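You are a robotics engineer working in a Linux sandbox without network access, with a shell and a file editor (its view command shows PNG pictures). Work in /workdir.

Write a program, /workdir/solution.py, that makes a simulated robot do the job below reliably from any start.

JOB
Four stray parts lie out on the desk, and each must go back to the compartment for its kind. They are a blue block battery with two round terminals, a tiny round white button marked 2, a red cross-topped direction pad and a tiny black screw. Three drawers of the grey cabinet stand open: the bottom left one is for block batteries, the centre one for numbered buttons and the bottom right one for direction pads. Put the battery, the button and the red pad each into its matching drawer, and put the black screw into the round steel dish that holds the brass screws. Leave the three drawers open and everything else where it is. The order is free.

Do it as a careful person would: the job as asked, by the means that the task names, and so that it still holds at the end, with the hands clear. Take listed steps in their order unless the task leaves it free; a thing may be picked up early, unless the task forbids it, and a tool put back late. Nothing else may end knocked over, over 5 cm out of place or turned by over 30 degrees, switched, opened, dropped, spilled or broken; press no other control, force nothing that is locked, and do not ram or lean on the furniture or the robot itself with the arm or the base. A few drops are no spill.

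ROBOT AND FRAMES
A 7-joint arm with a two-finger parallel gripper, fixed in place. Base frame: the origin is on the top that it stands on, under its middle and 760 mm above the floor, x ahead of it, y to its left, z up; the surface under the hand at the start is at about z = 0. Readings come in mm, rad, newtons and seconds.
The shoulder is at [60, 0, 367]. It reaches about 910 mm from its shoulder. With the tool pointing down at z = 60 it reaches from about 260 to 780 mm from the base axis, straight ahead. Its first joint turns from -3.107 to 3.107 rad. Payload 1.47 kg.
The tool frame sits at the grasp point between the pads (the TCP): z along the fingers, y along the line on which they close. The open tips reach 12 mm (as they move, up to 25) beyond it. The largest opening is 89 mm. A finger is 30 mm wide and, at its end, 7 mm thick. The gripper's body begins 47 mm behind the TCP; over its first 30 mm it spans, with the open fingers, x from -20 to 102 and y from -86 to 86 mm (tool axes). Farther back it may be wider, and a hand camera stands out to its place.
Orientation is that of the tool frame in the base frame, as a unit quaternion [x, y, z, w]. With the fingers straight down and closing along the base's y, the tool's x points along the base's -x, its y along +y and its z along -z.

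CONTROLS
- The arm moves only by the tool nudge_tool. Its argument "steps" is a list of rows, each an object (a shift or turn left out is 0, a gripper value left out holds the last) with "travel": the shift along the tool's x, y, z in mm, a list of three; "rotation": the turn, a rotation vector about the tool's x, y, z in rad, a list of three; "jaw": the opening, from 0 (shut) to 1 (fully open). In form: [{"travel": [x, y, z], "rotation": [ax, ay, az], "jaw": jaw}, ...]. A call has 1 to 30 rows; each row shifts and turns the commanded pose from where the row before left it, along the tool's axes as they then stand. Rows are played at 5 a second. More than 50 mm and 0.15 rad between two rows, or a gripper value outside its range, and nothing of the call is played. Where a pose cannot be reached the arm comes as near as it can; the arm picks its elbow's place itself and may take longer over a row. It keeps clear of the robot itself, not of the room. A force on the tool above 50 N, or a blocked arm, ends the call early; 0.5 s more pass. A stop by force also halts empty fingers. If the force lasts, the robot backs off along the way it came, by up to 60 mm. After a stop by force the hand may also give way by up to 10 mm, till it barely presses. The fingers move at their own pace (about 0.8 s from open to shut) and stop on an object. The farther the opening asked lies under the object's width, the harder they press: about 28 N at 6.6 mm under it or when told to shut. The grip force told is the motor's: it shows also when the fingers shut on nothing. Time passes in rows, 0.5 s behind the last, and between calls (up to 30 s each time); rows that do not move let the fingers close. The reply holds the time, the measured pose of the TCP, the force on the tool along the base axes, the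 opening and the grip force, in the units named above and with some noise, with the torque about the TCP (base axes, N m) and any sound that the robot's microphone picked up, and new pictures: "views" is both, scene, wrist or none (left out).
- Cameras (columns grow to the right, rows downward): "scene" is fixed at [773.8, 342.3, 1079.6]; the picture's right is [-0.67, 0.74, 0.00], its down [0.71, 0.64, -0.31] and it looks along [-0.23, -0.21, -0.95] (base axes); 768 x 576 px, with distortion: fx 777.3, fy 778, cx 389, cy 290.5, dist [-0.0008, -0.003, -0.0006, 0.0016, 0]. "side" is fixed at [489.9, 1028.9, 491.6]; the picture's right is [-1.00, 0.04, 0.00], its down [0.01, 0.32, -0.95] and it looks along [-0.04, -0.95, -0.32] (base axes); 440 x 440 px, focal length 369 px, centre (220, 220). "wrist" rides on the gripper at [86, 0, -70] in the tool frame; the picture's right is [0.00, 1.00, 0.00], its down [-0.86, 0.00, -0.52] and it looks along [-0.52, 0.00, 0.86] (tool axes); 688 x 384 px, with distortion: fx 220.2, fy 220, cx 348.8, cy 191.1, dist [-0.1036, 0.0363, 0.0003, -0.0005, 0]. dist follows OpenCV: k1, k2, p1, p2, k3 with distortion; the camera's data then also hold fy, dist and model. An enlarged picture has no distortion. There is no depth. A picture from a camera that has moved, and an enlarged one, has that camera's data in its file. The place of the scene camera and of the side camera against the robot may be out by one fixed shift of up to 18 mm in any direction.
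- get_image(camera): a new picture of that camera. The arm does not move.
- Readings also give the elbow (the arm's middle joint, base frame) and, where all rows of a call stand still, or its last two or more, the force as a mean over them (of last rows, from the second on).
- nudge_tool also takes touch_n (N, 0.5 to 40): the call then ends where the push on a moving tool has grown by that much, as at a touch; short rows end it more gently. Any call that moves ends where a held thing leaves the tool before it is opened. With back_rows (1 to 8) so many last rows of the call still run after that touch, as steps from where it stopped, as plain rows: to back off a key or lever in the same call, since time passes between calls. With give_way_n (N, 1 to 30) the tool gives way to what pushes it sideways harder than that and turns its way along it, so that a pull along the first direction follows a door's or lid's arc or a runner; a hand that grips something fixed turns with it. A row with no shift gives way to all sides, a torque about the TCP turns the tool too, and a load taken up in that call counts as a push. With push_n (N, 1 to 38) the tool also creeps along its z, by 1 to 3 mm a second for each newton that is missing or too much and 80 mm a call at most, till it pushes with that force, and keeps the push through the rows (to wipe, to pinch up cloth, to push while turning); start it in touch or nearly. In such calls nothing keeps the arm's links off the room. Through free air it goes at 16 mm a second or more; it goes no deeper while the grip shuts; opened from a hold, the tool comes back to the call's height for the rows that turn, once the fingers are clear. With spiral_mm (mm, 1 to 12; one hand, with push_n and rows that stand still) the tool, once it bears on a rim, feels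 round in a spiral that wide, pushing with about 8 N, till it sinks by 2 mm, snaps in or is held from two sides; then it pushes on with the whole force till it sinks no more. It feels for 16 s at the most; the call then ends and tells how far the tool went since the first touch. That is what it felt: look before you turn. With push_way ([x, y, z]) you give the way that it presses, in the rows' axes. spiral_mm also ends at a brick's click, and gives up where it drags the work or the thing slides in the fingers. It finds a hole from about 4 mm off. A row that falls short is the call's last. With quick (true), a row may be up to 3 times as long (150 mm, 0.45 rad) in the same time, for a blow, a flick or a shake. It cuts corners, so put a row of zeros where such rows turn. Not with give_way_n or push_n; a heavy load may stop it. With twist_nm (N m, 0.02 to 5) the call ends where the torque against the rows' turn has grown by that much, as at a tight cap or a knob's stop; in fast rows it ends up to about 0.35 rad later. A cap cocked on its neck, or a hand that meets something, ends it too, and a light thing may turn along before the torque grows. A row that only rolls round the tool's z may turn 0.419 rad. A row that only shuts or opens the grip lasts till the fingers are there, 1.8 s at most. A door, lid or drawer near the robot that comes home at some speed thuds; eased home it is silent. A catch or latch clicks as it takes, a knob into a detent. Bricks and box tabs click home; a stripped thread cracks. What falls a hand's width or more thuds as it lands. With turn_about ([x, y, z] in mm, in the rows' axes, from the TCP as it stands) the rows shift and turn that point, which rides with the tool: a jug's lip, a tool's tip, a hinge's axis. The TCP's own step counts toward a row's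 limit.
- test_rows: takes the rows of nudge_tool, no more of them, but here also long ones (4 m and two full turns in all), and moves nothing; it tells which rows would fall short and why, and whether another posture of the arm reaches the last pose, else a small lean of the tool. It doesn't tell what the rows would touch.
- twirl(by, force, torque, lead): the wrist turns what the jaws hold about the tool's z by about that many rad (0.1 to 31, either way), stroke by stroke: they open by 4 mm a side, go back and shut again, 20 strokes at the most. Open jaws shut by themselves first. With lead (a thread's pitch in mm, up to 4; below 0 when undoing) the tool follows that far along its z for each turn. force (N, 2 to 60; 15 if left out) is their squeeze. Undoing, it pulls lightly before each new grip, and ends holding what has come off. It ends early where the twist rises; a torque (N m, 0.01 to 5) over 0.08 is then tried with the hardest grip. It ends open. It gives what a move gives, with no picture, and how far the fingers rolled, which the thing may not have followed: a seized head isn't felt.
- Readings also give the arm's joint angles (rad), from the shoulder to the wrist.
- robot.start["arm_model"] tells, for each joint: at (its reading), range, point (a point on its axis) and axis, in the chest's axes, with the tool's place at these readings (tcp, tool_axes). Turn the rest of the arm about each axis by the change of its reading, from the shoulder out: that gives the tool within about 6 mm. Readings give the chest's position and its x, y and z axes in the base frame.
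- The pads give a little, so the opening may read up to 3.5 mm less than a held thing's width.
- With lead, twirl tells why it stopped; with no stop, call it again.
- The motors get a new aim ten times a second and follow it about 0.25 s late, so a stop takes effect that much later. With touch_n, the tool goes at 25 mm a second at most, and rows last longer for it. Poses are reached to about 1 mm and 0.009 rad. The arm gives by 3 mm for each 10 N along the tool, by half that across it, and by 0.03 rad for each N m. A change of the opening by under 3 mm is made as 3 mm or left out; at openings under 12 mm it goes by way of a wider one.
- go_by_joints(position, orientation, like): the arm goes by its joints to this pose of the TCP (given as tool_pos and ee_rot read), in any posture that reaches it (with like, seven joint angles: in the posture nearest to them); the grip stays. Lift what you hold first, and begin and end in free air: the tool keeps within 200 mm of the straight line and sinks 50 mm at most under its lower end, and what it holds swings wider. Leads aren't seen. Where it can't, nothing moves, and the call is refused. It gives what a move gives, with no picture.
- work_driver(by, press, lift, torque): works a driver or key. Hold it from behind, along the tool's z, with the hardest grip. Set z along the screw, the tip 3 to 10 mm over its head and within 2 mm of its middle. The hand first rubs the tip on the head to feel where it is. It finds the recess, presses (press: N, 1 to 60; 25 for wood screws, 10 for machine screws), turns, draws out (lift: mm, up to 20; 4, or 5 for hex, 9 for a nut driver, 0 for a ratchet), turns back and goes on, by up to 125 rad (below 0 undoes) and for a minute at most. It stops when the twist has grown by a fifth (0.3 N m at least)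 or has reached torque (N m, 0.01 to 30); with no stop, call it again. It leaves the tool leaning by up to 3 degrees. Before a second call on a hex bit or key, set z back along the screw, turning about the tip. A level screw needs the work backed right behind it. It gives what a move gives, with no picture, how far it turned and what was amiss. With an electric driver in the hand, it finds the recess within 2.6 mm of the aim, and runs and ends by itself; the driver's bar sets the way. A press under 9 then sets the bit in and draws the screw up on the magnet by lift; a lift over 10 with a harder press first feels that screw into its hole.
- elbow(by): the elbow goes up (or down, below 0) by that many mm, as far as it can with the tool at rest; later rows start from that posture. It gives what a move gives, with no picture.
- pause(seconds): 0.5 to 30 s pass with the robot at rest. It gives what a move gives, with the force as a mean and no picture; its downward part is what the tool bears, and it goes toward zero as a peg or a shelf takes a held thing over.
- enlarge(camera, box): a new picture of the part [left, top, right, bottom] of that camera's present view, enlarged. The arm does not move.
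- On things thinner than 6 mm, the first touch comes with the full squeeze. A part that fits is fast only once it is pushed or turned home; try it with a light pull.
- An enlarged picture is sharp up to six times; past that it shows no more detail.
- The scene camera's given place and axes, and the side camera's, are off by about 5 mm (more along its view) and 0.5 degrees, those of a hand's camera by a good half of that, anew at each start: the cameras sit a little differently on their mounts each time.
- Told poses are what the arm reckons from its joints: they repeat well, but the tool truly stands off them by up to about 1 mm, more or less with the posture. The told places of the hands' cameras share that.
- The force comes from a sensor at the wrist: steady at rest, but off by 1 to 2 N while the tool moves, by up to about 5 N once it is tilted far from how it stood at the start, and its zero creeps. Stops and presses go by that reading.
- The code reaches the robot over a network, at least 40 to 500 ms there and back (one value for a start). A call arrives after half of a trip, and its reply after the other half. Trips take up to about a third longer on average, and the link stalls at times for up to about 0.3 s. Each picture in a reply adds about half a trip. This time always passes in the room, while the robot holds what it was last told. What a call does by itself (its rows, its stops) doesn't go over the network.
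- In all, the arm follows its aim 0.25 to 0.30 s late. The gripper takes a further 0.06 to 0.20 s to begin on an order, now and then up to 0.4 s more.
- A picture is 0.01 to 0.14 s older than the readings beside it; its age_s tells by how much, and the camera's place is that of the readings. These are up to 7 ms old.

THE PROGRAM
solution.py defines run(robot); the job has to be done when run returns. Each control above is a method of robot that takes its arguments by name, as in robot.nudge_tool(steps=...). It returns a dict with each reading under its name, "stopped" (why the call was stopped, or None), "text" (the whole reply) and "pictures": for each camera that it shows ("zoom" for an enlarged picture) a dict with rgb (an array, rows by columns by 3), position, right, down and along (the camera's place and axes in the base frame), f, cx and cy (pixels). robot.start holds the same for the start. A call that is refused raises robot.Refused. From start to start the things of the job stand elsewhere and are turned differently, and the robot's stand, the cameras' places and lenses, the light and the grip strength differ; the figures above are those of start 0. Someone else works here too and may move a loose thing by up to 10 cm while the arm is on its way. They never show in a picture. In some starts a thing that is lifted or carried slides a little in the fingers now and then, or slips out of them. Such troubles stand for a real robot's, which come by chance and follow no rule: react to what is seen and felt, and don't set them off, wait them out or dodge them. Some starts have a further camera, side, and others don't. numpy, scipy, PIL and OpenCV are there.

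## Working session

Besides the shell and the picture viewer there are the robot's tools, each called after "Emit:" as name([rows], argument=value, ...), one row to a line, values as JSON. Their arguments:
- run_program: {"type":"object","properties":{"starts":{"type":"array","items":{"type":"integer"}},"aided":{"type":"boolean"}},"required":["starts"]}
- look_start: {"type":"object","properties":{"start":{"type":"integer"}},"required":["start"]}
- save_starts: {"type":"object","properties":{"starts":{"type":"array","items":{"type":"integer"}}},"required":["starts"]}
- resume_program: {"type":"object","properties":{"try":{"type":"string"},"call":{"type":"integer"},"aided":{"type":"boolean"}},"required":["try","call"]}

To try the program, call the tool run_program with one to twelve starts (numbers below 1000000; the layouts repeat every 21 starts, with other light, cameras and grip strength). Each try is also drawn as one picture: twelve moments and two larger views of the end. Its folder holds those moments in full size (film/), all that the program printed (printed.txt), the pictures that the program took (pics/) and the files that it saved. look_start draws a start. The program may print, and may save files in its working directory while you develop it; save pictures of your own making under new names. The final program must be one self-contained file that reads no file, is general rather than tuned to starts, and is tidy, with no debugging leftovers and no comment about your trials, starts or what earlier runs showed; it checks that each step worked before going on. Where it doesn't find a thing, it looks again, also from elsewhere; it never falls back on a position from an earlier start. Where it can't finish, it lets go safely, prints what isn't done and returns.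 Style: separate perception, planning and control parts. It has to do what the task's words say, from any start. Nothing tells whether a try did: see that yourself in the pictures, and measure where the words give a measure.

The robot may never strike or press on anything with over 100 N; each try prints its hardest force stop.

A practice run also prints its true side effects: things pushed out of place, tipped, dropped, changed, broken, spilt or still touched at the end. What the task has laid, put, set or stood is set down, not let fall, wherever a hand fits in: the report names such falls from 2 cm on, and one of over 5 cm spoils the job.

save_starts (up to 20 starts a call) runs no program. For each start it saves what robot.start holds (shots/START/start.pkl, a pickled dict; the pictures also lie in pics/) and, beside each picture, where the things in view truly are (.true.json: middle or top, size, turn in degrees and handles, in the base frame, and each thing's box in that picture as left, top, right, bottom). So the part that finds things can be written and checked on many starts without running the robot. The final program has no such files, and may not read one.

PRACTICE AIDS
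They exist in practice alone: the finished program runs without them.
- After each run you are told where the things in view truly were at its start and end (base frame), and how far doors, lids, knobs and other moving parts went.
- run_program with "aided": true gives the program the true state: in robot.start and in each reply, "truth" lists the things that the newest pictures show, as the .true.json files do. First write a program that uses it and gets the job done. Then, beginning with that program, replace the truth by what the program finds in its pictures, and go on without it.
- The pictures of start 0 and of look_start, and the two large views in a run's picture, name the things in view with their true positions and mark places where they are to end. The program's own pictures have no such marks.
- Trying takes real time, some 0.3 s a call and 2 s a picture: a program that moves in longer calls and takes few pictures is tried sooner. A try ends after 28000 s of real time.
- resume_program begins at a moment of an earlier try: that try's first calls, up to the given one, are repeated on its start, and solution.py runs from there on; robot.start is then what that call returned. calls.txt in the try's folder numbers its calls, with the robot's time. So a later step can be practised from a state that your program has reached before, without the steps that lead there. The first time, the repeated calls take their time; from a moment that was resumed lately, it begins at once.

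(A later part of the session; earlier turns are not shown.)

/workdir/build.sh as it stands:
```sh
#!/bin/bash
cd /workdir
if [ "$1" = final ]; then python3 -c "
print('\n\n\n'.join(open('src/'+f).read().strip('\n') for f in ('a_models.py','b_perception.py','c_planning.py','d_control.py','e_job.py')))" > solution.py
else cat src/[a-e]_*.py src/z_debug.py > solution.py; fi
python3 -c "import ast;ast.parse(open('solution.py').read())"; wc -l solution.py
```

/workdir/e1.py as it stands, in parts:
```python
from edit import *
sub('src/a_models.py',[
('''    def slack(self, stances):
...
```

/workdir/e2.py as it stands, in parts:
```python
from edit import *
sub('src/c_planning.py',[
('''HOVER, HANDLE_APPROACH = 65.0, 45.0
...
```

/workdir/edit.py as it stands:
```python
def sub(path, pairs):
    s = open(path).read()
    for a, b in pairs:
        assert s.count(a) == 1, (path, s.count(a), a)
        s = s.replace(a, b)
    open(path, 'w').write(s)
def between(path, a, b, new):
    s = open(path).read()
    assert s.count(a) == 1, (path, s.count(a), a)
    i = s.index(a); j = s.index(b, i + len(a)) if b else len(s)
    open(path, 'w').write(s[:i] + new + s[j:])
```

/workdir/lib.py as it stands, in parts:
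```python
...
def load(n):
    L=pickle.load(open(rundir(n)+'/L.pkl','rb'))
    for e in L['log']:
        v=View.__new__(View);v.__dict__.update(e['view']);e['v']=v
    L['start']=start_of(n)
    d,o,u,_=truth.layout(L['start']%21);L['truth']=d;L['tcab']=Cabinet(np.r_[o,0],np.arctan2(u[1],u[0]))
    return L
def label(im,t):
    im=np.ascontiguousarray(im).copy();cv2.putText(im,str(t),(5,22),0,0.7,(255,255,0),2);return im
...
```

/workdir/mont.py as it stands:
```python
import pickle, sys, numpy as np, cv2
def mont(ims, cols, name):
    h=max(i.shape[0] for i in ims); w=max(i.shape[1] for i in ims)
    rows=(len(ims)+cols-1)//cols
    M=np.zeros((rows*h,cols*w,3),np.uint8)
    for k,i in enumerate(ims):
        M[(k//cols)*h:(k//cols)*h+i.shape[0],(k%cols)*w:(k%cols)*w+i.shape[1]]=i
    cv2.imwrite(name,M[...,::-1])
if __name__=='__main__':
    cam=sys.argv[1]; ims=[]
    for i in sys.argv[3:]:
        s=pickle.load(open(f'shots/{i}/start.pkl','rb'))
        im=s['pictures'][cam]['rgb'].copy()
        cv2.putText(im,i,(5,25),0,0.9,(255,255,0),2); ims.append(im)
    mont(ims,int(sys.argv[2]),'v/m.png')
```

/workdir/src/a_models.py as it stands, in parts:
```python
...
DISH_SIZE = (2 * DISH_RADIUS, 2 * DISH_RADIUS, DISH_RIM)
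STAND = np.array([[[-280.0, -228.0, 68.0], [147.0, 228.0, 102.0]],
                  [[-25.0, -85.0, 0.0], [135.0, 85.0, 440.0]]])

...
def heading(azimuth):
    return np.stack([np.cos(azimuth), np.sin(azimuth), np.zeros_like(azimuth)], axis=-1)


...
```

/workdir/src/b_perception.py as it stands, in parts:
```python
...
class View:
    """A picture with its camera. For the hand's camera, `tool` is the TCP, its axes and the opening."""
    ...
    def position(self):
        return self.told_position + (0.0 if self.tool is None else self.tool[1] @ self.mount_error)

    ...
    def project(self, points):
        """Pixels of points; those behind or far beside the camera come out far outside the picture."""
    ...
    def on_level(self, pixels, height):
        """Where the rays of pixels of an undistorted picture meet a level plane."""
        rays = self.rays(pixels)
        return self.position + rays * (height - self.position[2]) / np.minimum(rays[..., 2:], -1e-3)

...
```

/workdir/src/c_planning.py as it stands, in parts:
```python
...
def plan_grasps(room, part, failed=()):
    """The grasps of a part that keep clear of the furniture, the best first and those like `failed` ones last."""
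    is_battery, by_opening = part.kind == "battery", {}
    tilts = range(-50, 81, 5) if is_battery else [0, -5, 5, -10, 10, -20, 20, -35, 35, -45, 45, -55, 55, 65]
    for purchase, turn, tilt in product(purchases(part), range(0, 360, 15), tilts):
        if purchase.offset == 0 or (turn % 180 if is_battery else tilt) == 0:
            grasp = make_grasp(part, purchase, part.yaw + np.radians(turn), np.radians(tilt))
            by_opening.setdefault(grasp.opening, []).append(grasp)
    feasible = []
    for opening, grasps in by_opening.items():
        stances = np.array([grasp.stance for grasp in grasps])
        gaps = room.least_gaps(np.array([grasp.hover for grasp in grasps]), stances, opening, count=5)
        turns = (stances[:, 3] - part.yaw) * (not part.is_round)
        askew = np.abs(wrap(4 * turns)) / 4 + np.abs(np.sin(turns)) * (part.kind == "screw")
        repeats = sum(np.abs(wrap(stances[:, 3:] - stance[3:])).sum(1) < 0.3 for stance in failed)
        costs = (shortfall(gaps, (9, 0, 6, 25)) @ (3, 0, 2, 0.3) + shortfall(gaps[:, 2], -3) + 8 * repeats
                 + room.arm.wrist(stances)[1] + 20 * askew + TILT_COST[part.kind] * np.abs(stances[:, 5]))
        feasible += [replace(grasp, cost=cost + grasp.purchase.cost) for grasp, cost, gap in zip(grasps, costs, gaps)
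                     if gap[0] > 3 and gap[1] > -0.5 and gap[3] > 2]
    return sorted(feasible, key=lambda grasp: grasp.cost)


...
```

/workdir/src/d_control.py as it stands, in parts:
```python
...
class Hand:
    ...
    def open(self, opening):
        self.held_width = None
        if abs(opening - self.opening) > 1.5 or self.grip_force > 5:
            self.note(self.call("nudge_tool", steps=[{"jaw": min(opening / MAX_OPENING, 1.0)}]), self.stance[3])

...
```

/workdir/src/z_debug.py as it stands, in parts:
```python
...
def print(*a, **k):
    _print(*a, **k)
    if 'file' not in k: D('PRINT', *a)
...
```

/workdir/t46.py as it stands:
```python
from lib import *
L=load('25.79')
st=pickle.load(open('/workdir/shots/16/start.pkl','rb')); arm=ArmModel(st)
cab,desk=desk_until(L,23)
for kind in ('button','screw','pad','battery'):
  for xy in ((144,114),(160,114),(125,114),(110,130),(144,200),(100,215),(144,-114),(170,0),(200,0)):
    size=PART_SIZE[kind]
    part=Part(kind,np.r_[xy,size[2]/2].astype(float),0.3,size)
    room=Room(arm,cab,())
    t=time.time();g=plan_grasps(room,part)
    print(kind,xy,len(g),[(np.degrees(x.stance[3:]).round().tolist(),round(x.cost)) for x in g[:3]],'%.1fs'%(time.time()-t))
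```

View /workdir/v/m.png

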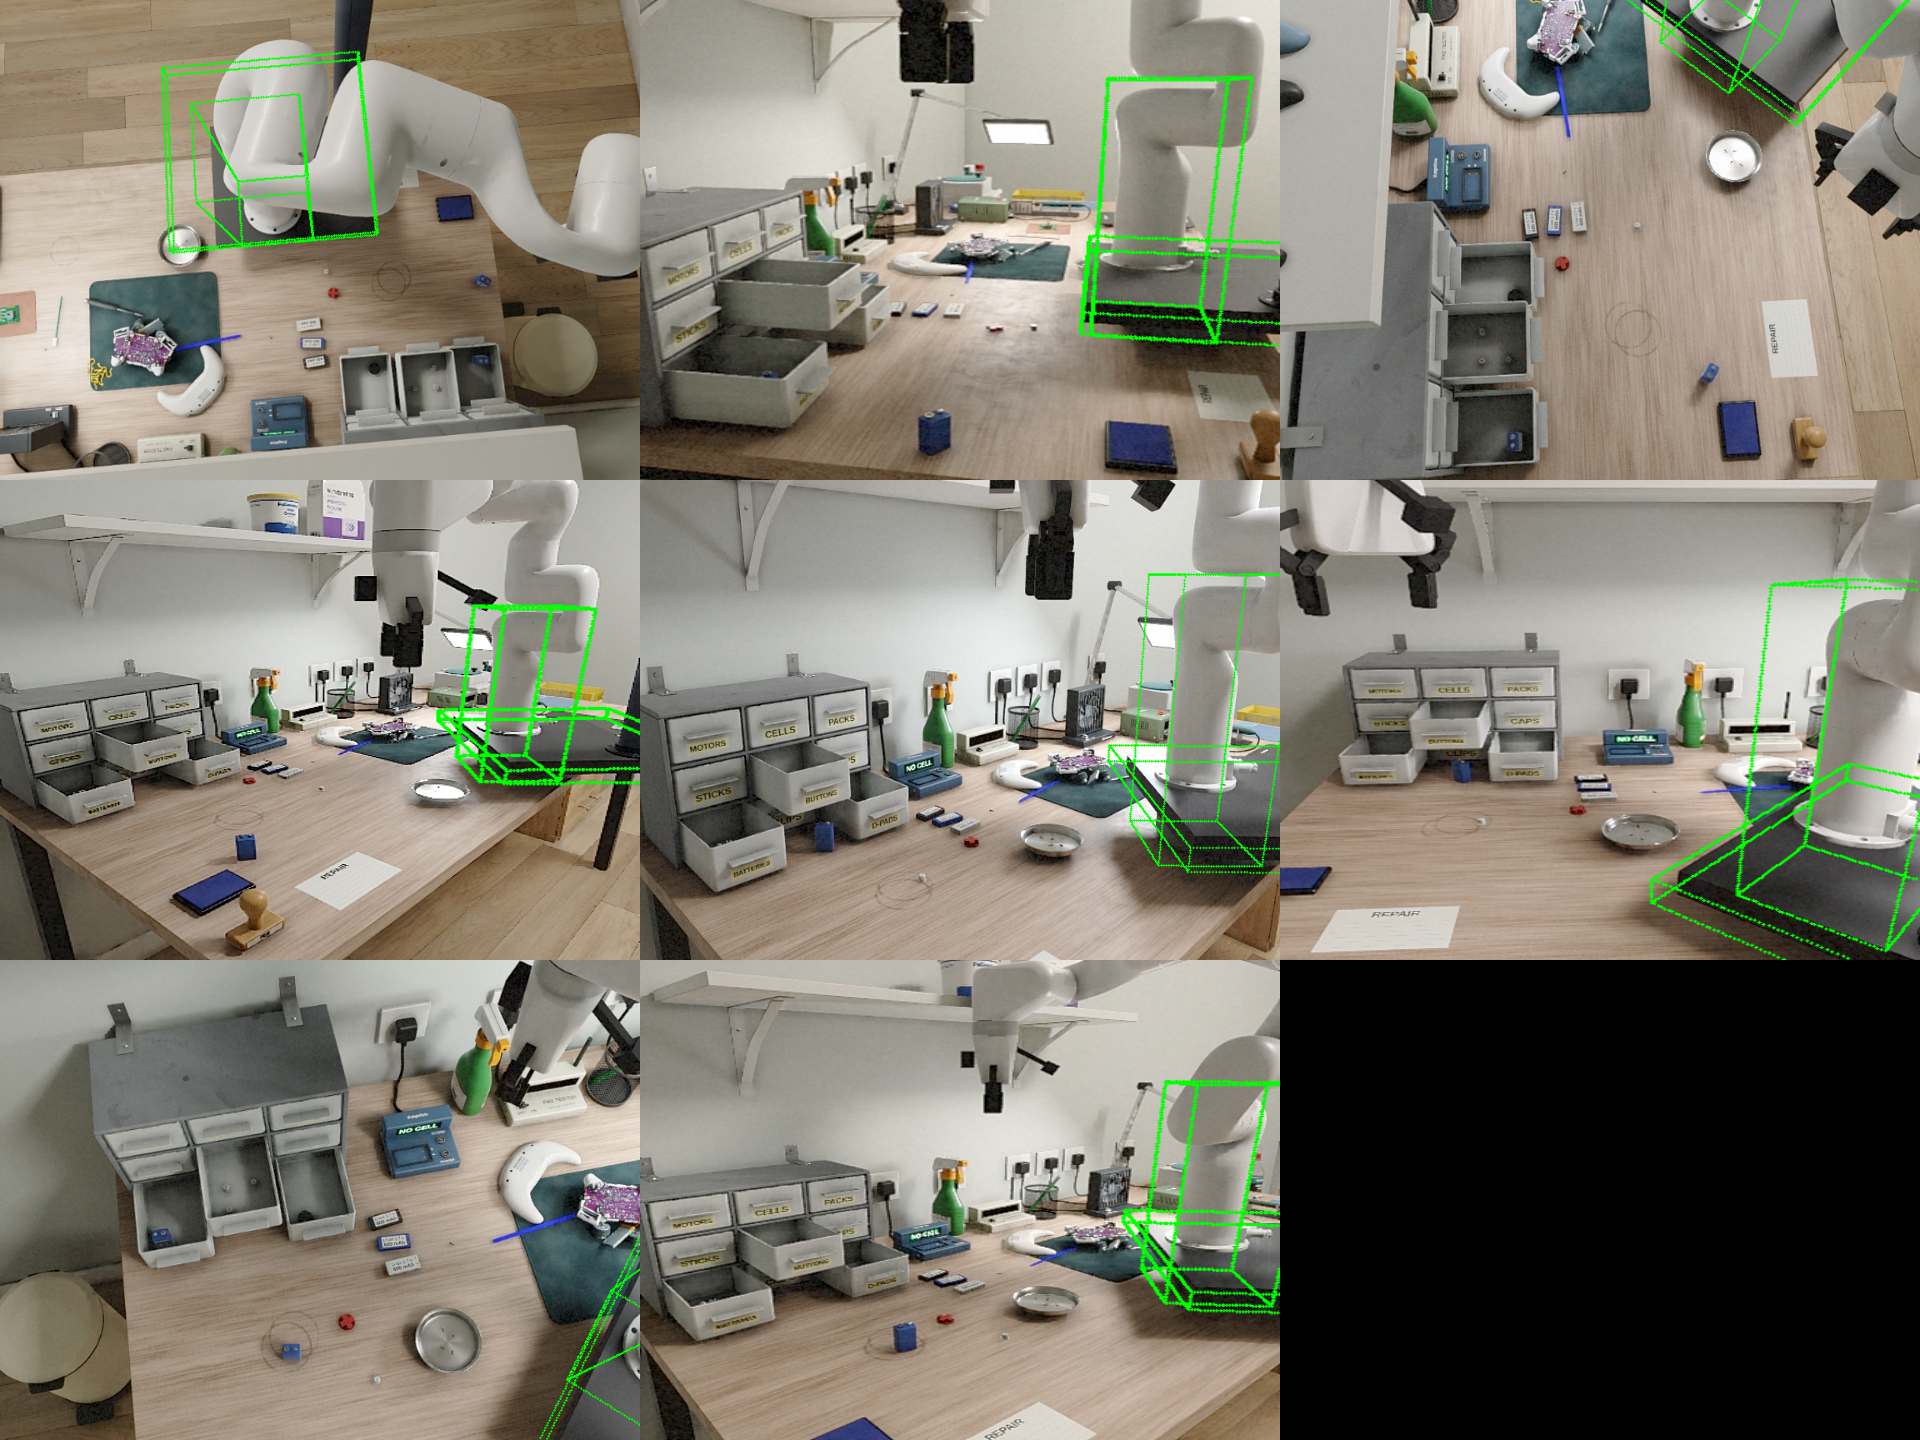

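```bash
cd /workdir && python3 - <<'E'
from edit import sub
sub('src/a_models.py', [("""STAND = np.array([[[-280.0, -228.0, 68.0], [147.0, 228.0, 102.0]],
                  [[-25.0, -85.0, 0.0], [135.0, 85.0, 440.0]]])""","""# The plate that holds the robot out over the desk, and the arm's column on it.
STAND = np.array([[[-280.0, -228.0, 68.0], [147.0, 228.0, 102.0]],
                  [[-25.0, -85.0, 68.0], [135.0, 85.0, 440.0]]])""")])
E
python3 t46.py; python3 - <<'E'
from lib import *
L=load('25.79')
print([ (i,e['tag']) for i,e in enumerate(L['log']) if i<20])
st=pickle.load(open('/workdir/shots/16/start.pkl','rb'))
im=st['pictures']['side']['rgb'][200:330,290:440]
a=cv2.resize((255*(im/255)**0.5).astype(np.uint8),None,fx=4,fy=4)
b=(255*(L['log'][23]['v'].rgb/255)**0.45).astype(np.uint8)
b=cv2.resize(b,(930,520))
cv2.imwrite('v/m.png',np.hstack([a,b])[...,::-1])
E
```

```text
button (144, 114) 2 [([362.0, 0.0, -45.0], 48), ([347.0, 0.0, -45.0], 62)] 0.3s
button (160, 114) 7 [([362.0, 0.0, -35.0], 39), ([347.0, 0.0, -35.0], 40), ([17.0, 0.0, -45.0], 47)] 0.3s
button (125, 114) 0 [] 0.3s
button (110, 130) 0 [] 0.3s
button (144, 200) 4 [([362.0, 0.0, -45.0], 47), ([362.0, 0.0, -35.0], 53), ([17.0, 0.0, -45.0], 54)] 0.3s
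button (100, 215) 1 [([92.0, 0.0, -45.0], 62)] 0.3s
button (144, -114) 2 [([362.0, 0.0, -45.0], 48), ([347.0, 0.0, -45.0], 60)] 0.3s
button (170, 0) 9 [([362.0, 0.0, -35.0], 41), ([347.0, 0.0, -35.0], 41), ([17.0, 0.0, -35.0], 41)] 0.3s
button (200, 0) 18 [([362.0, 0.0, -35.0], 38), ([347.0, 0.0, -35.0], 38), ([17.0, 0.0, -35.0], 39)] 0.3s
screw (144, 114) 0 [] 0.3s
screw (160, 114) 3 [([362.0, 0.0, -35.0], 166), ([17.0, 0.0, -35.0], 171), ([347.0, 0.0, -35.0], 181)] 0.3s
screw (125, 114) 0 [] 0.3s
screw (110, 130) 0 [] 0.3s
screw (144, 200) 0 [] 0.3s
screw (100, 215) 0 [] 0.3s
screw (144, -114) 0 [] 0.3s
screw (170, 0) 4 [([17.0, 0.0, -35.0], 157), ([362.0, 0.0, -35.0], 167), ([347.0, 0.0, -35.0], 177)] 0.3s
screw (200, 0) 9 [([17.0, 0.0, -35.0], 155), ([362.0, 0.0, -35.0], 165), ([32.0, 0.0, -35.0], 166)] 0.3s
pad (144, 114) 0 [] 0.3s
pad (160, 114) 3 [([362.0, 0.0, -35.0], 39), ([347.0, 0.0, -35.0], 41), ([17.0, 0.0, -35.0], 51)] 0.3s
pad (125, 114) 0 [] 0.3s
pad (110, 130) 0 [] 0.3s
pad (144, 200) 1 [([362.0, 0.0, -35.0], 53)] 0.3s
pad (100, 215) 0 [] 0.3s
pad (144, -114) 0 [] 0.3s
pad (170, 0) 4 [([362.0, 0.0, -35.0], 41), ([347.0, 0.0, -35.0], 41), ([17.0, 0.0, -35.0], 41)] 0.3s
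pad (200, 0) 7 [([362.0, 0.0, -35.0], 38), ([347.0, 0.0, -35.0], 39), ([17.0, 0.0, -35.0], 39)] 0.3s
battery (144, 114) 0 [] 0.9s
battery (160, 114) 7 [([362.0, 0.0, -50.0], 16), ([362.0, 0.0, -45.0], 17), ([362.0, 0.0, -40.0], 18)] 0.9s
battery (125, 114) 0 [] 0.9s
battery (110, 130) 0 [] 0.9s
battery (144, 200) 0 [] 0.9s
battery (100, 215) 0 [] 0.9s
battery (144, -114) 0 [] 0.9s
battery (170, 0) 22 [([17.0, 0.0, -50.0], 7), ([17.0, 0.0, -45.0], 8), ([362.0, 0.0, -50.0], 9)] 0.9s
battery (200, 0) 95 [([17.0, 0.0, -40.0], 3), ([17.0, 0.0, -45.0], 3), ([17.0, 0.0, -50.0], 4)] 0.9s
[(0, 'find_cabinet'), (1, 'find_cabinet'), (2, 'find_cabinet'), (3, 'find_cabinet'), (4, 'find_cabinet'), (5, 'find_cabinet'), (6, 'look_over'), (7, 'look_at_fingers'), (8, 'look_over'), (9, 'look_over'), (10, 'look_over'), (11, 'look_over'), (12, 'look_over'), (13, 'survey'), (14, 'look_into'), (15, 'inspect'), (16, 'look_again'), (17, 'retake'), (18, 'look_into'), (19, 'inspect')]
```

View /workdir/v/m.png

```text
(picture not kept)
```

```bash
cd /workdir && cat > t48.py <<'E'
from lib import *
L=load('25.79')
v=L['log'][23]['v']
print(v.rgb.shape, v.position)
s=v.size/np.array([930,520])
for name,px in (('lower',[(0,238),(465,135),(930,30)]),('upper',[(0,156),(280,80),(570,0)])):
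    for z in (0,68,100):
        print(name,z,v.on_level(np.array(px)*s,z)[:,:2].round().tolist())
ims=[]
for s in (16,12,11,0,3,7):
    st=pickle.load(open(f'/workdir/shots/{s}/start.pkl','rb'))
    for n in ('side',):
        if n in st['pictures']:
            w=View(st['pictures'][n]); c=w.project(np.array([60,0,50.])).round().astype(int)
            x0,y0=np.clip(c-[110,70],0,w.size-[200,150])
            im=w.rgb[y0:y0+150,x0:x0+200]
            ims.append(label(cv2.resize((255*(im/255)**0.45).astype(np.uint8),None,fx=2.5,fy=2.5),s))
mont(ims,3,'v/m.png')
E
python3 t48.py
```

```text
(382, 688, 3) [162.36 127.21 194.31]
lower 0 [[124.0, 30.0], [124.0, 116.0], [124.0, 172.0]]
lower 68 [[137.0, 64.0], [138.0, 120.0], [137.0, 156.0]]
lower 100 [[144.0, 80.0], [144.0, 122.0], [144.0, 149.0]]
upper 0 [[110.0, 32.0], [110.0, 87.0], [110.0, 129.0]]
upper 68 [[128.0, 65.0], [128.0, 101.0], [128.0, 129.0]]
upper 100 [[137.0, 81.0], [137.0, 108.0], [137.0, 128.0]]
```

View /workdir/v/m.png

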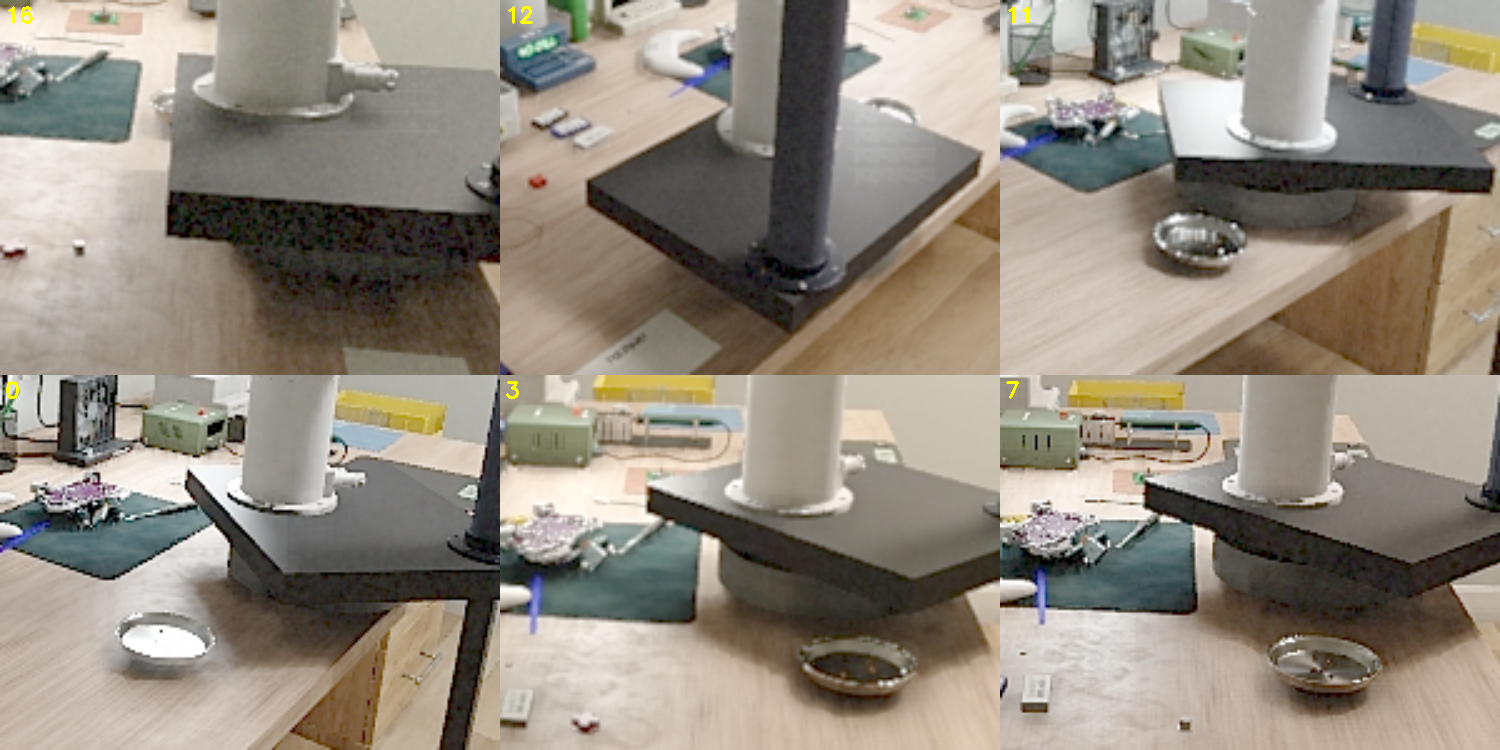

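```bash
cd /workdir && cat > t49.py <<'E'
from lib import *
ims=[]
a=np.linspace(0,2*np.pi,90)
for s in (11,3,7,2,0,5):
    st=pickle.load(open(f'/workdir/shots/{s}/start.pkl','rb'))
    if 'side' not in st['pictures']: continue
    w=View(st['pictures']['side']); c=w.project(np.array([60,0,50.])).round().astype(int)
    x0,y0=np.clip(c-[90,50],0,w.size-[160,110])
    im=cv2.resize((255*(w.rgb[y0:y0+110,x0:x0+160]/255)**0.45).astype(np.uint8),None,fx=3.2,fy=3.2)
    def dots(P,col):
        for p in (w.project(P)-[x0,y0]+0.5)*3.2: cv2.circle(im,tuple(int(q) for q in p),1,col,-1)
    for R,col in ((100,(255,0,0)),(120,(0,255,0))): dots(R*heading(a),col)
    dots(np.array([[137,y,z] for y in range(-220,221,10) for z in (70,100)]),(255,255,0))
    ims.append(label(im,s))
mont(ims,3,'v/m.png')
E
python3 t49.py
```

```text
(no output)
```

View /workdir/v/m.png

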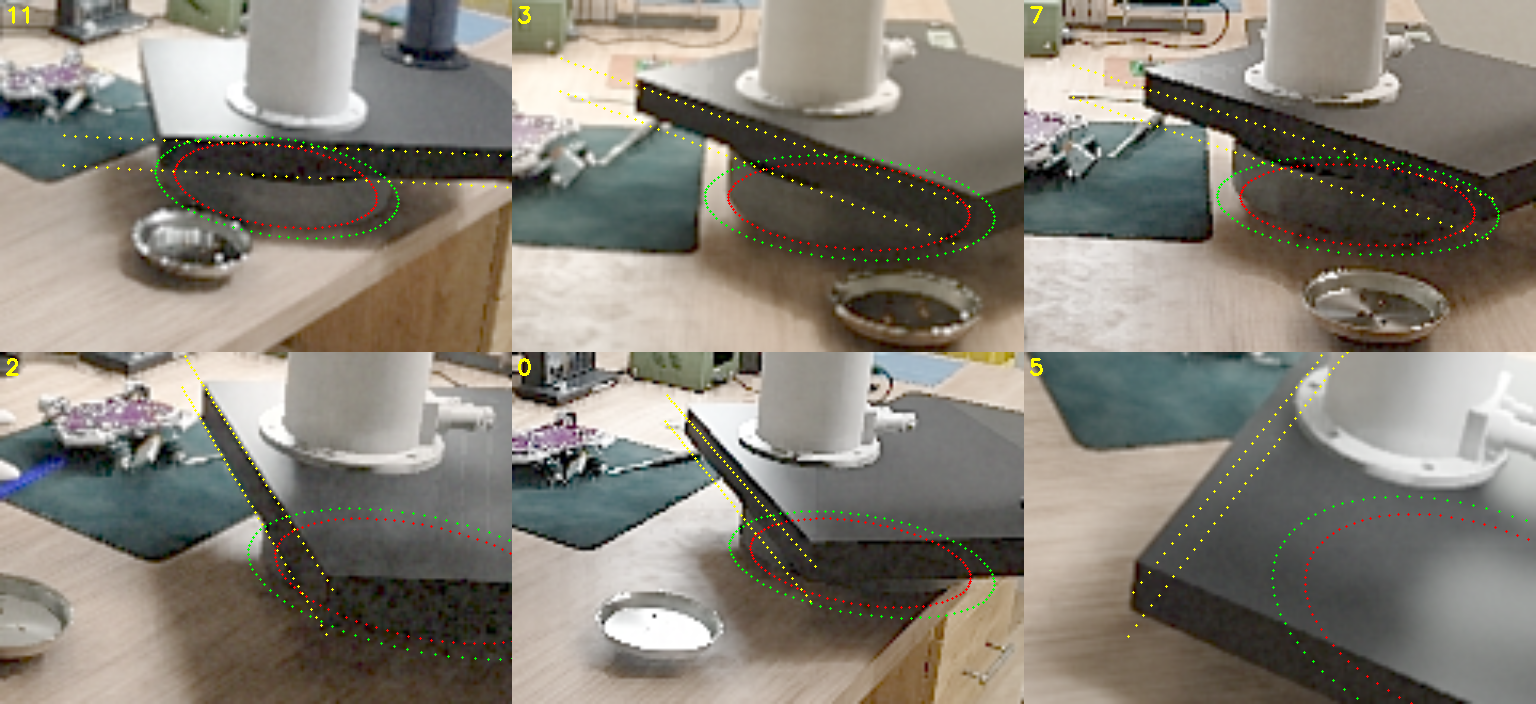

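```bash
cd /workdir && cat > t50.py <<'E'
from lib import *
ims=[]
a=np.linspace(0,2*np.pi,120)
edge=np.array([[137,y,z] for y in range(-220,221,10) for z in (70,100)],float)
for r in ('25.53','25.59','25.43','25.42','25.55','23.12','23.15','22.8','22.9'):
    L=load(r)
    def score(e):
        v=e['v'];p=v.project(edge);return ((p>0)&(p<v.size)).all(1).sum()*(v.position[0]>170)/np.linalg.norm(v.position-[137,0,85])
    e=max(L['log'],key=score);v=e['v']
    im=np.ascontiguousarray((255*(v.rgb/255)**0.5).astype(np.uint8))
    for P,col in ((edge,(255,255,0)),(108*heading(a),(0,255,0))):
        for p in v.project(P): 
            if (abs(p)<2000).all(): cv2.circle(im,tuple(int(round(q)) for q in p),1,col,-1)
    ims.append(label(im,r))
mont(ims,3,'v/m.png')
E
python3 t50.py
```

```text
(no output)
```

View /workdir/v/m.png

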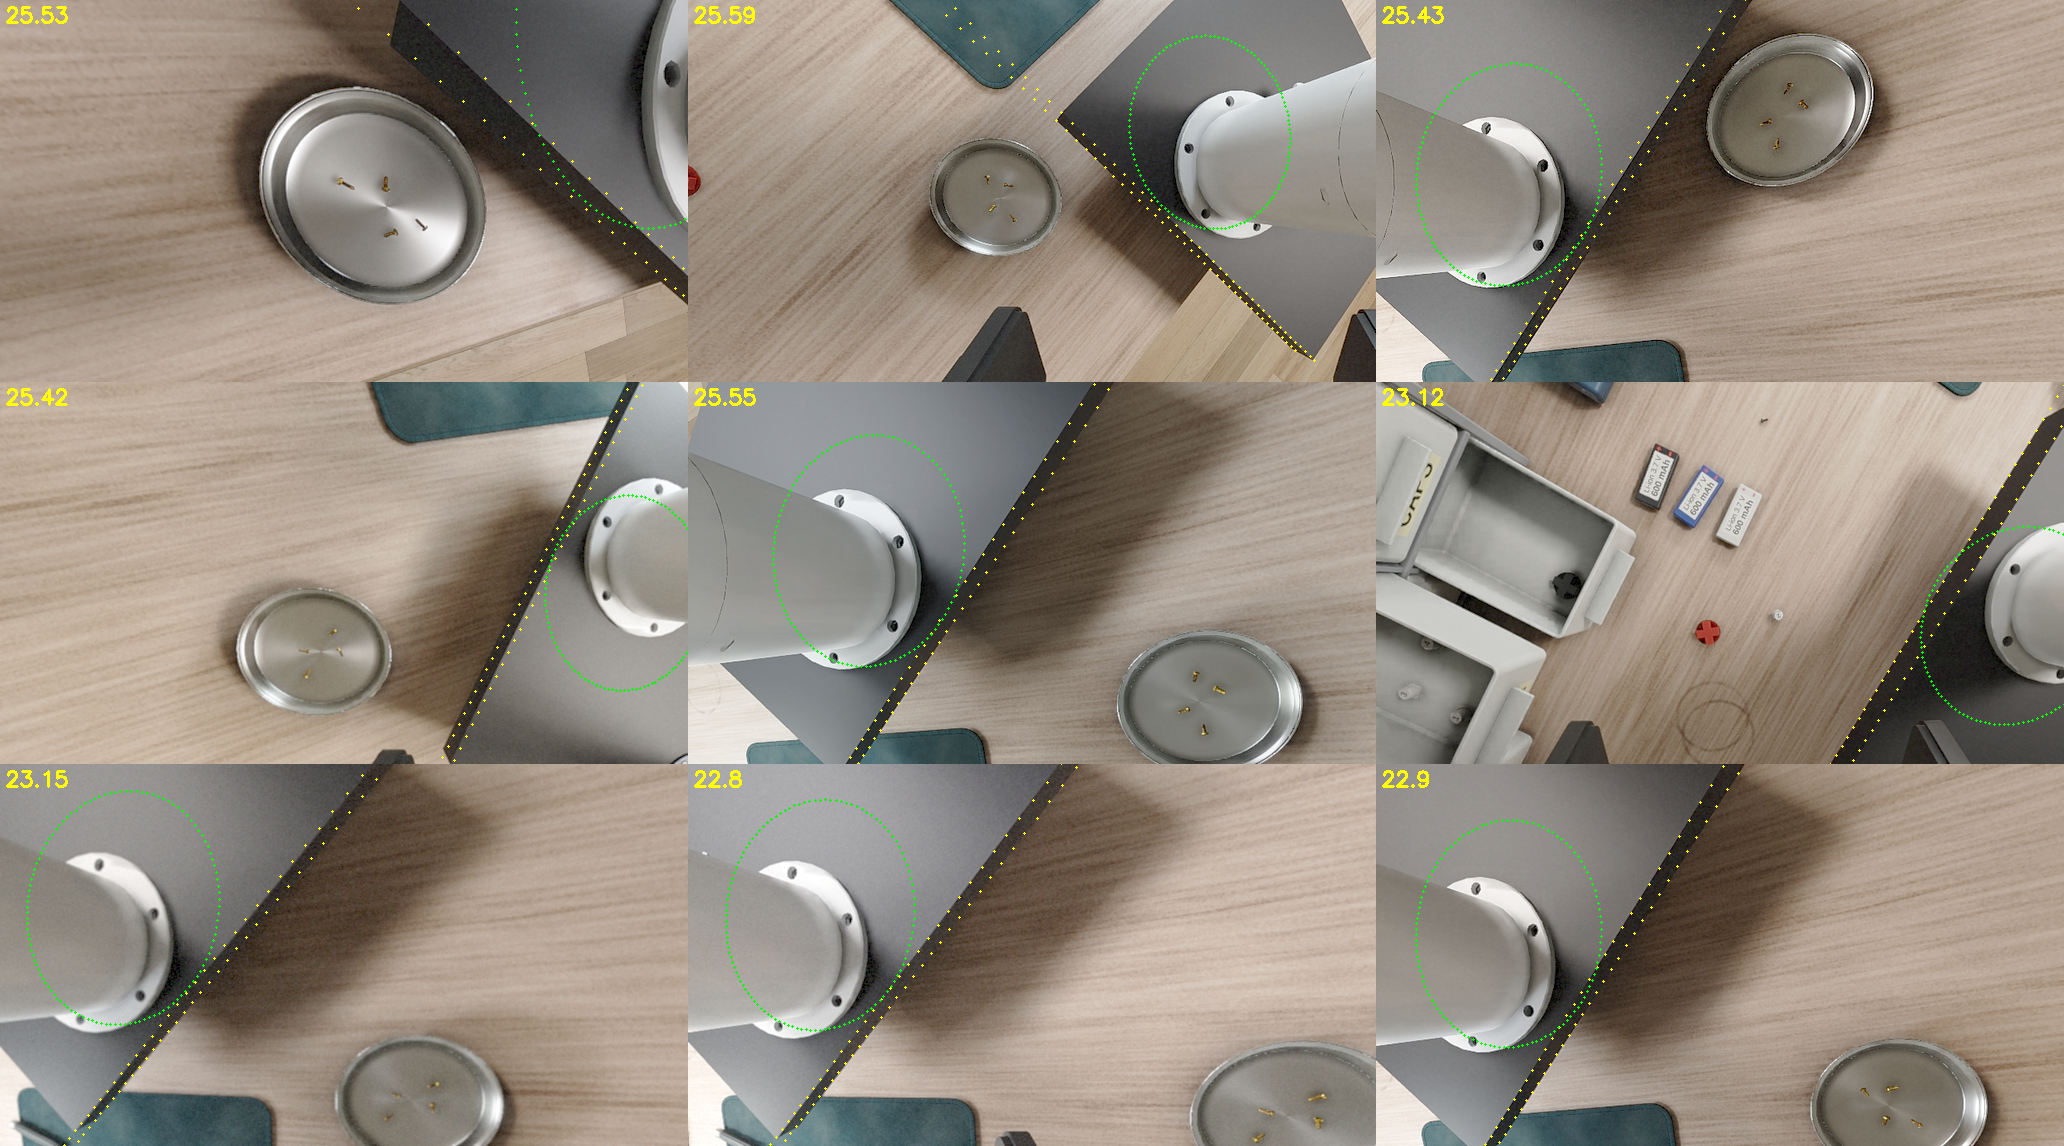

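```bash
cd /workdir && python3 - <<'E'
from edit import sub
sub('src/a_models.py', [("""# The plate that holds the robot out over the desk, and the arm's column on it.
STAND = np.array([[[-280.0, -228.0, 68.0], [147.0, 228.0, 102.0]],
                  [[-25.0, -85.0, 68.0], [135.0, 85.0, 440.0]]])""","""# The robot's round foot, the plate on it and the arm's column.
STAND = np.array([[[-112.0, -112.0, 0.0], [112.0, 112.0, 68.0]],
                  [[-280.0, -228.0, 68.0], [142.0, 228.0, 102.0]],
                  [[-25.0, -85.0, 102.0], [135.0, 85.0, 440.0]]])""")])
sub('src/c_planning.py', [("-35, 35, -45, 45, -55, 55, 65]","-35, 35, -41, 41]")])
E
python3 t46.py; cat resume.sh; grep -n STAND src/*.py
```

```text
button (144, 114) 3 [([362.0, 0.0, -35.0], 44), ([362.0, 0.0, -41.0], 45), ([347.0, 0.0, -41.0], 58)] 0.2s
button (160, 114) 8 [([362.0, 0.0, -20.0], 37), ([17.0, 0.0, -35.0], 38), ([362.0, 0.0, -35.0], 39)] 0.2s
button (125, 114) 0 [] 0.2s
button (110, 130) 0 [] 0.2s
button (144, 200) 4 [([362.0, 0.0, -35.0], 40), ([362.0, 0.0, -41.0], 43), ([17.0, 0.0, -41.0], 49)] 0.2s
button (100, 215) 0 [] 0.2s
button (144, -114) 3 [([362.0, 0.0, -35.0], 45), ([362.0, 0.0, -41.0], 47), ([347.0, 0.0, -41.0], 56)] 0.2s
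button (170, 0) 10 [([362.0, 0.0, -35.0], 41), ([347.0, 0.0, -35.0], 41), ([17.0, 0.0, -35.0], 41)] 0.2s
button (200, 0) 19 [([362.0, 0.0, -35.0], 38), ([347.0, 0.0, -35.0], 38), ([17.0, 0.0, -35.0], 39)] 0.2s
screw (144, 114) 3 [([362.0, 0.0, -35.0], 175), ([362.0, 0.0, -41.0], 191), ([347.0, 0.0, -41.0], 215)] 0.2s
screw (160, 114) 7 [([17.0, 0.0, -35.0], 156), ([362.0, 0.0, -35.0], 166), ([347.0, 0.0, -35.0], 177)] 0.2s
screw (125, 114) 0 [] 0.2s
screw (110, 130) 0 [] 0.2s
screw (144, 200) 4 [([362.0, 0.0, -35.0], 168), ([17.0, 0.0, -41.0], 181), ([362.0, 0.0, -41.0], 190)] 0.2s
screw (100, 215) 0 [] 0.2s
screw (144, -114) 3 [([362.0, 0.0, -35.0], 176), ([362.0, 0.0, -41.0], 194), ([347.0, 0.0, -41.0], 213)] 0.2s
screw (170, 0) 11 [([17.0, 0.0, -35.0], 157), ([362.0, 0.0, -35.0], 167), ([347.0, 0.0, -35.0], 177)] 0.2s
screw (200, 0) 19 [([17.0, 0.0, -35.0], 155), ([362.0, 0.0, -35.0], 165), ([32.0, 0.0, -35.0], 166)] 0.2s
pad (144, 114) 3 [([362.0, 0.0, -35.0], 44), ([362.0, 0.0, -41.0], 45), ([347.0, 0.0, -41.0], 61)] 0.2s
pad (160, 114) 8 [([362.0, 0.0, -20.0], 37), ([17.0, 0.0, -35.0], 38), ([362.0, 0.0, -35.0], 39)] 0.2s
pad (125, 114) 0 [] 0.2s
pad (110, 130) 0 [] 0.2s
pad (144, 200) 4 [([362.0, 0.0, -35.0], 38), ([362.0, 0.0, -41.0], 43), ([17.0, 0.0, -41.0], 46)] 0.2s
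pad (100, 215) 0 [] 0.2s
pad (144, -114) 3 [([362.0, 0.0, -35.0], 45), ([362.0, 0.0, -41.0], 46), ([347.0, 0.0, -41.0], 56)] 0.2s
pad (170, 0) 10 [([362.0, 0.0, -35.0], 41), ([347.0, 0.0, -35.0], 41), ([17.0, 0.0, -35.0], 41)] 0.2s
pad (200, 0) 18 [([362.0, 0.0, -35.0], 38), ([347.0, 0.0, -35.0], 39), ([17.0, 0.0, -35.0], 39)] 0.2s
battery (144, 114) 0 [] 0.9s
battery (160, 114) 22 [([362.0, 0.0, -45.0], 9), ([362.0, 0.0, -50.0], 9), ([362.0, 0.0, -40.0], 9)] 0.8s
battery (125, 114) 0 [] 0.8s
battery (110, 130) 0 [] 0.8s
battery (144, 200) 0 [] 0.8s
battery (100, 215) 0 [] 0.8s
battery (144, -114) 0 [] 0.8s
battery (170, 0) 40 [([17.0, 0.0, -50.0], 4), ([17.0, 0.0, -45.0], 4), ([17.0, 0.0, -40.0], 5)] 0.8s
battery (200, 0) 105 [([17.0, 0.0, -40.0], 3), ([17.0, 0.0, -45.0], 3), ([17.0, 0.0, -50.0], 4)] 0.8s
#!/bin/bash
# usage: resume.sh START "['screw']"
./build.sh
cat >> solution.py <<P
_spy_init = Spy.__init__
def spy_init(s, r):
    _spy_init(s, r); s.start = pickle.load(open('/workdir/shots/$1/start.pkl', 'rb'))
Spy.__init__ = spy_init
_init2 = Job.__init__
def init2(self, robot):
    _init2(self, robot); self.hand.note(robot.r.start, 0.0); self.left = $2
Job.__init__ = init2
P
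src/a_models.py:42:STAND = np.array([[[-112.0, -112.0, 0.0], [112.0, 112.0, 68.0]],
src/b_perception.py:467:    seen = view.sees(grid, cabinet) & ~sight_blocked(view.position, grid, STAND + np.array([[-2.0], [2.0]]))
src/c_planning.py:169:            fixed = np.minimum(box_gap(positions, axes, boxes, STAND),
src/c_planning.py:197:        hidden = (sight_blocked(lens.position, in_tool, hand) | sight_blocked(values[:, None, :3], targets, STAND)
```

Emit:
save_starts(starts=[79])

```text
shots/79: start.pkl, pics/000_scene.true.json, pics/000_wrist.true.json, pics/000_side.true.json
```

```bash
cd /workdir && ./resume.sh 79 "['button']" && sed -n 100,108p runs/025_start79/calls.txt | cut -c1-150
```

```text
2160 solution.py
100 234.6 s nudge_tool
101 236.5 s nudge_tool
102 238.1 s nudge_tool
103 238.9 s test_rows
104 242.5 s nudge_tool
105 243.9 s go_by_joints
106 244.8 s test_rows
107 248.2 s nudge_tool
108 248.3 s enlarge
```

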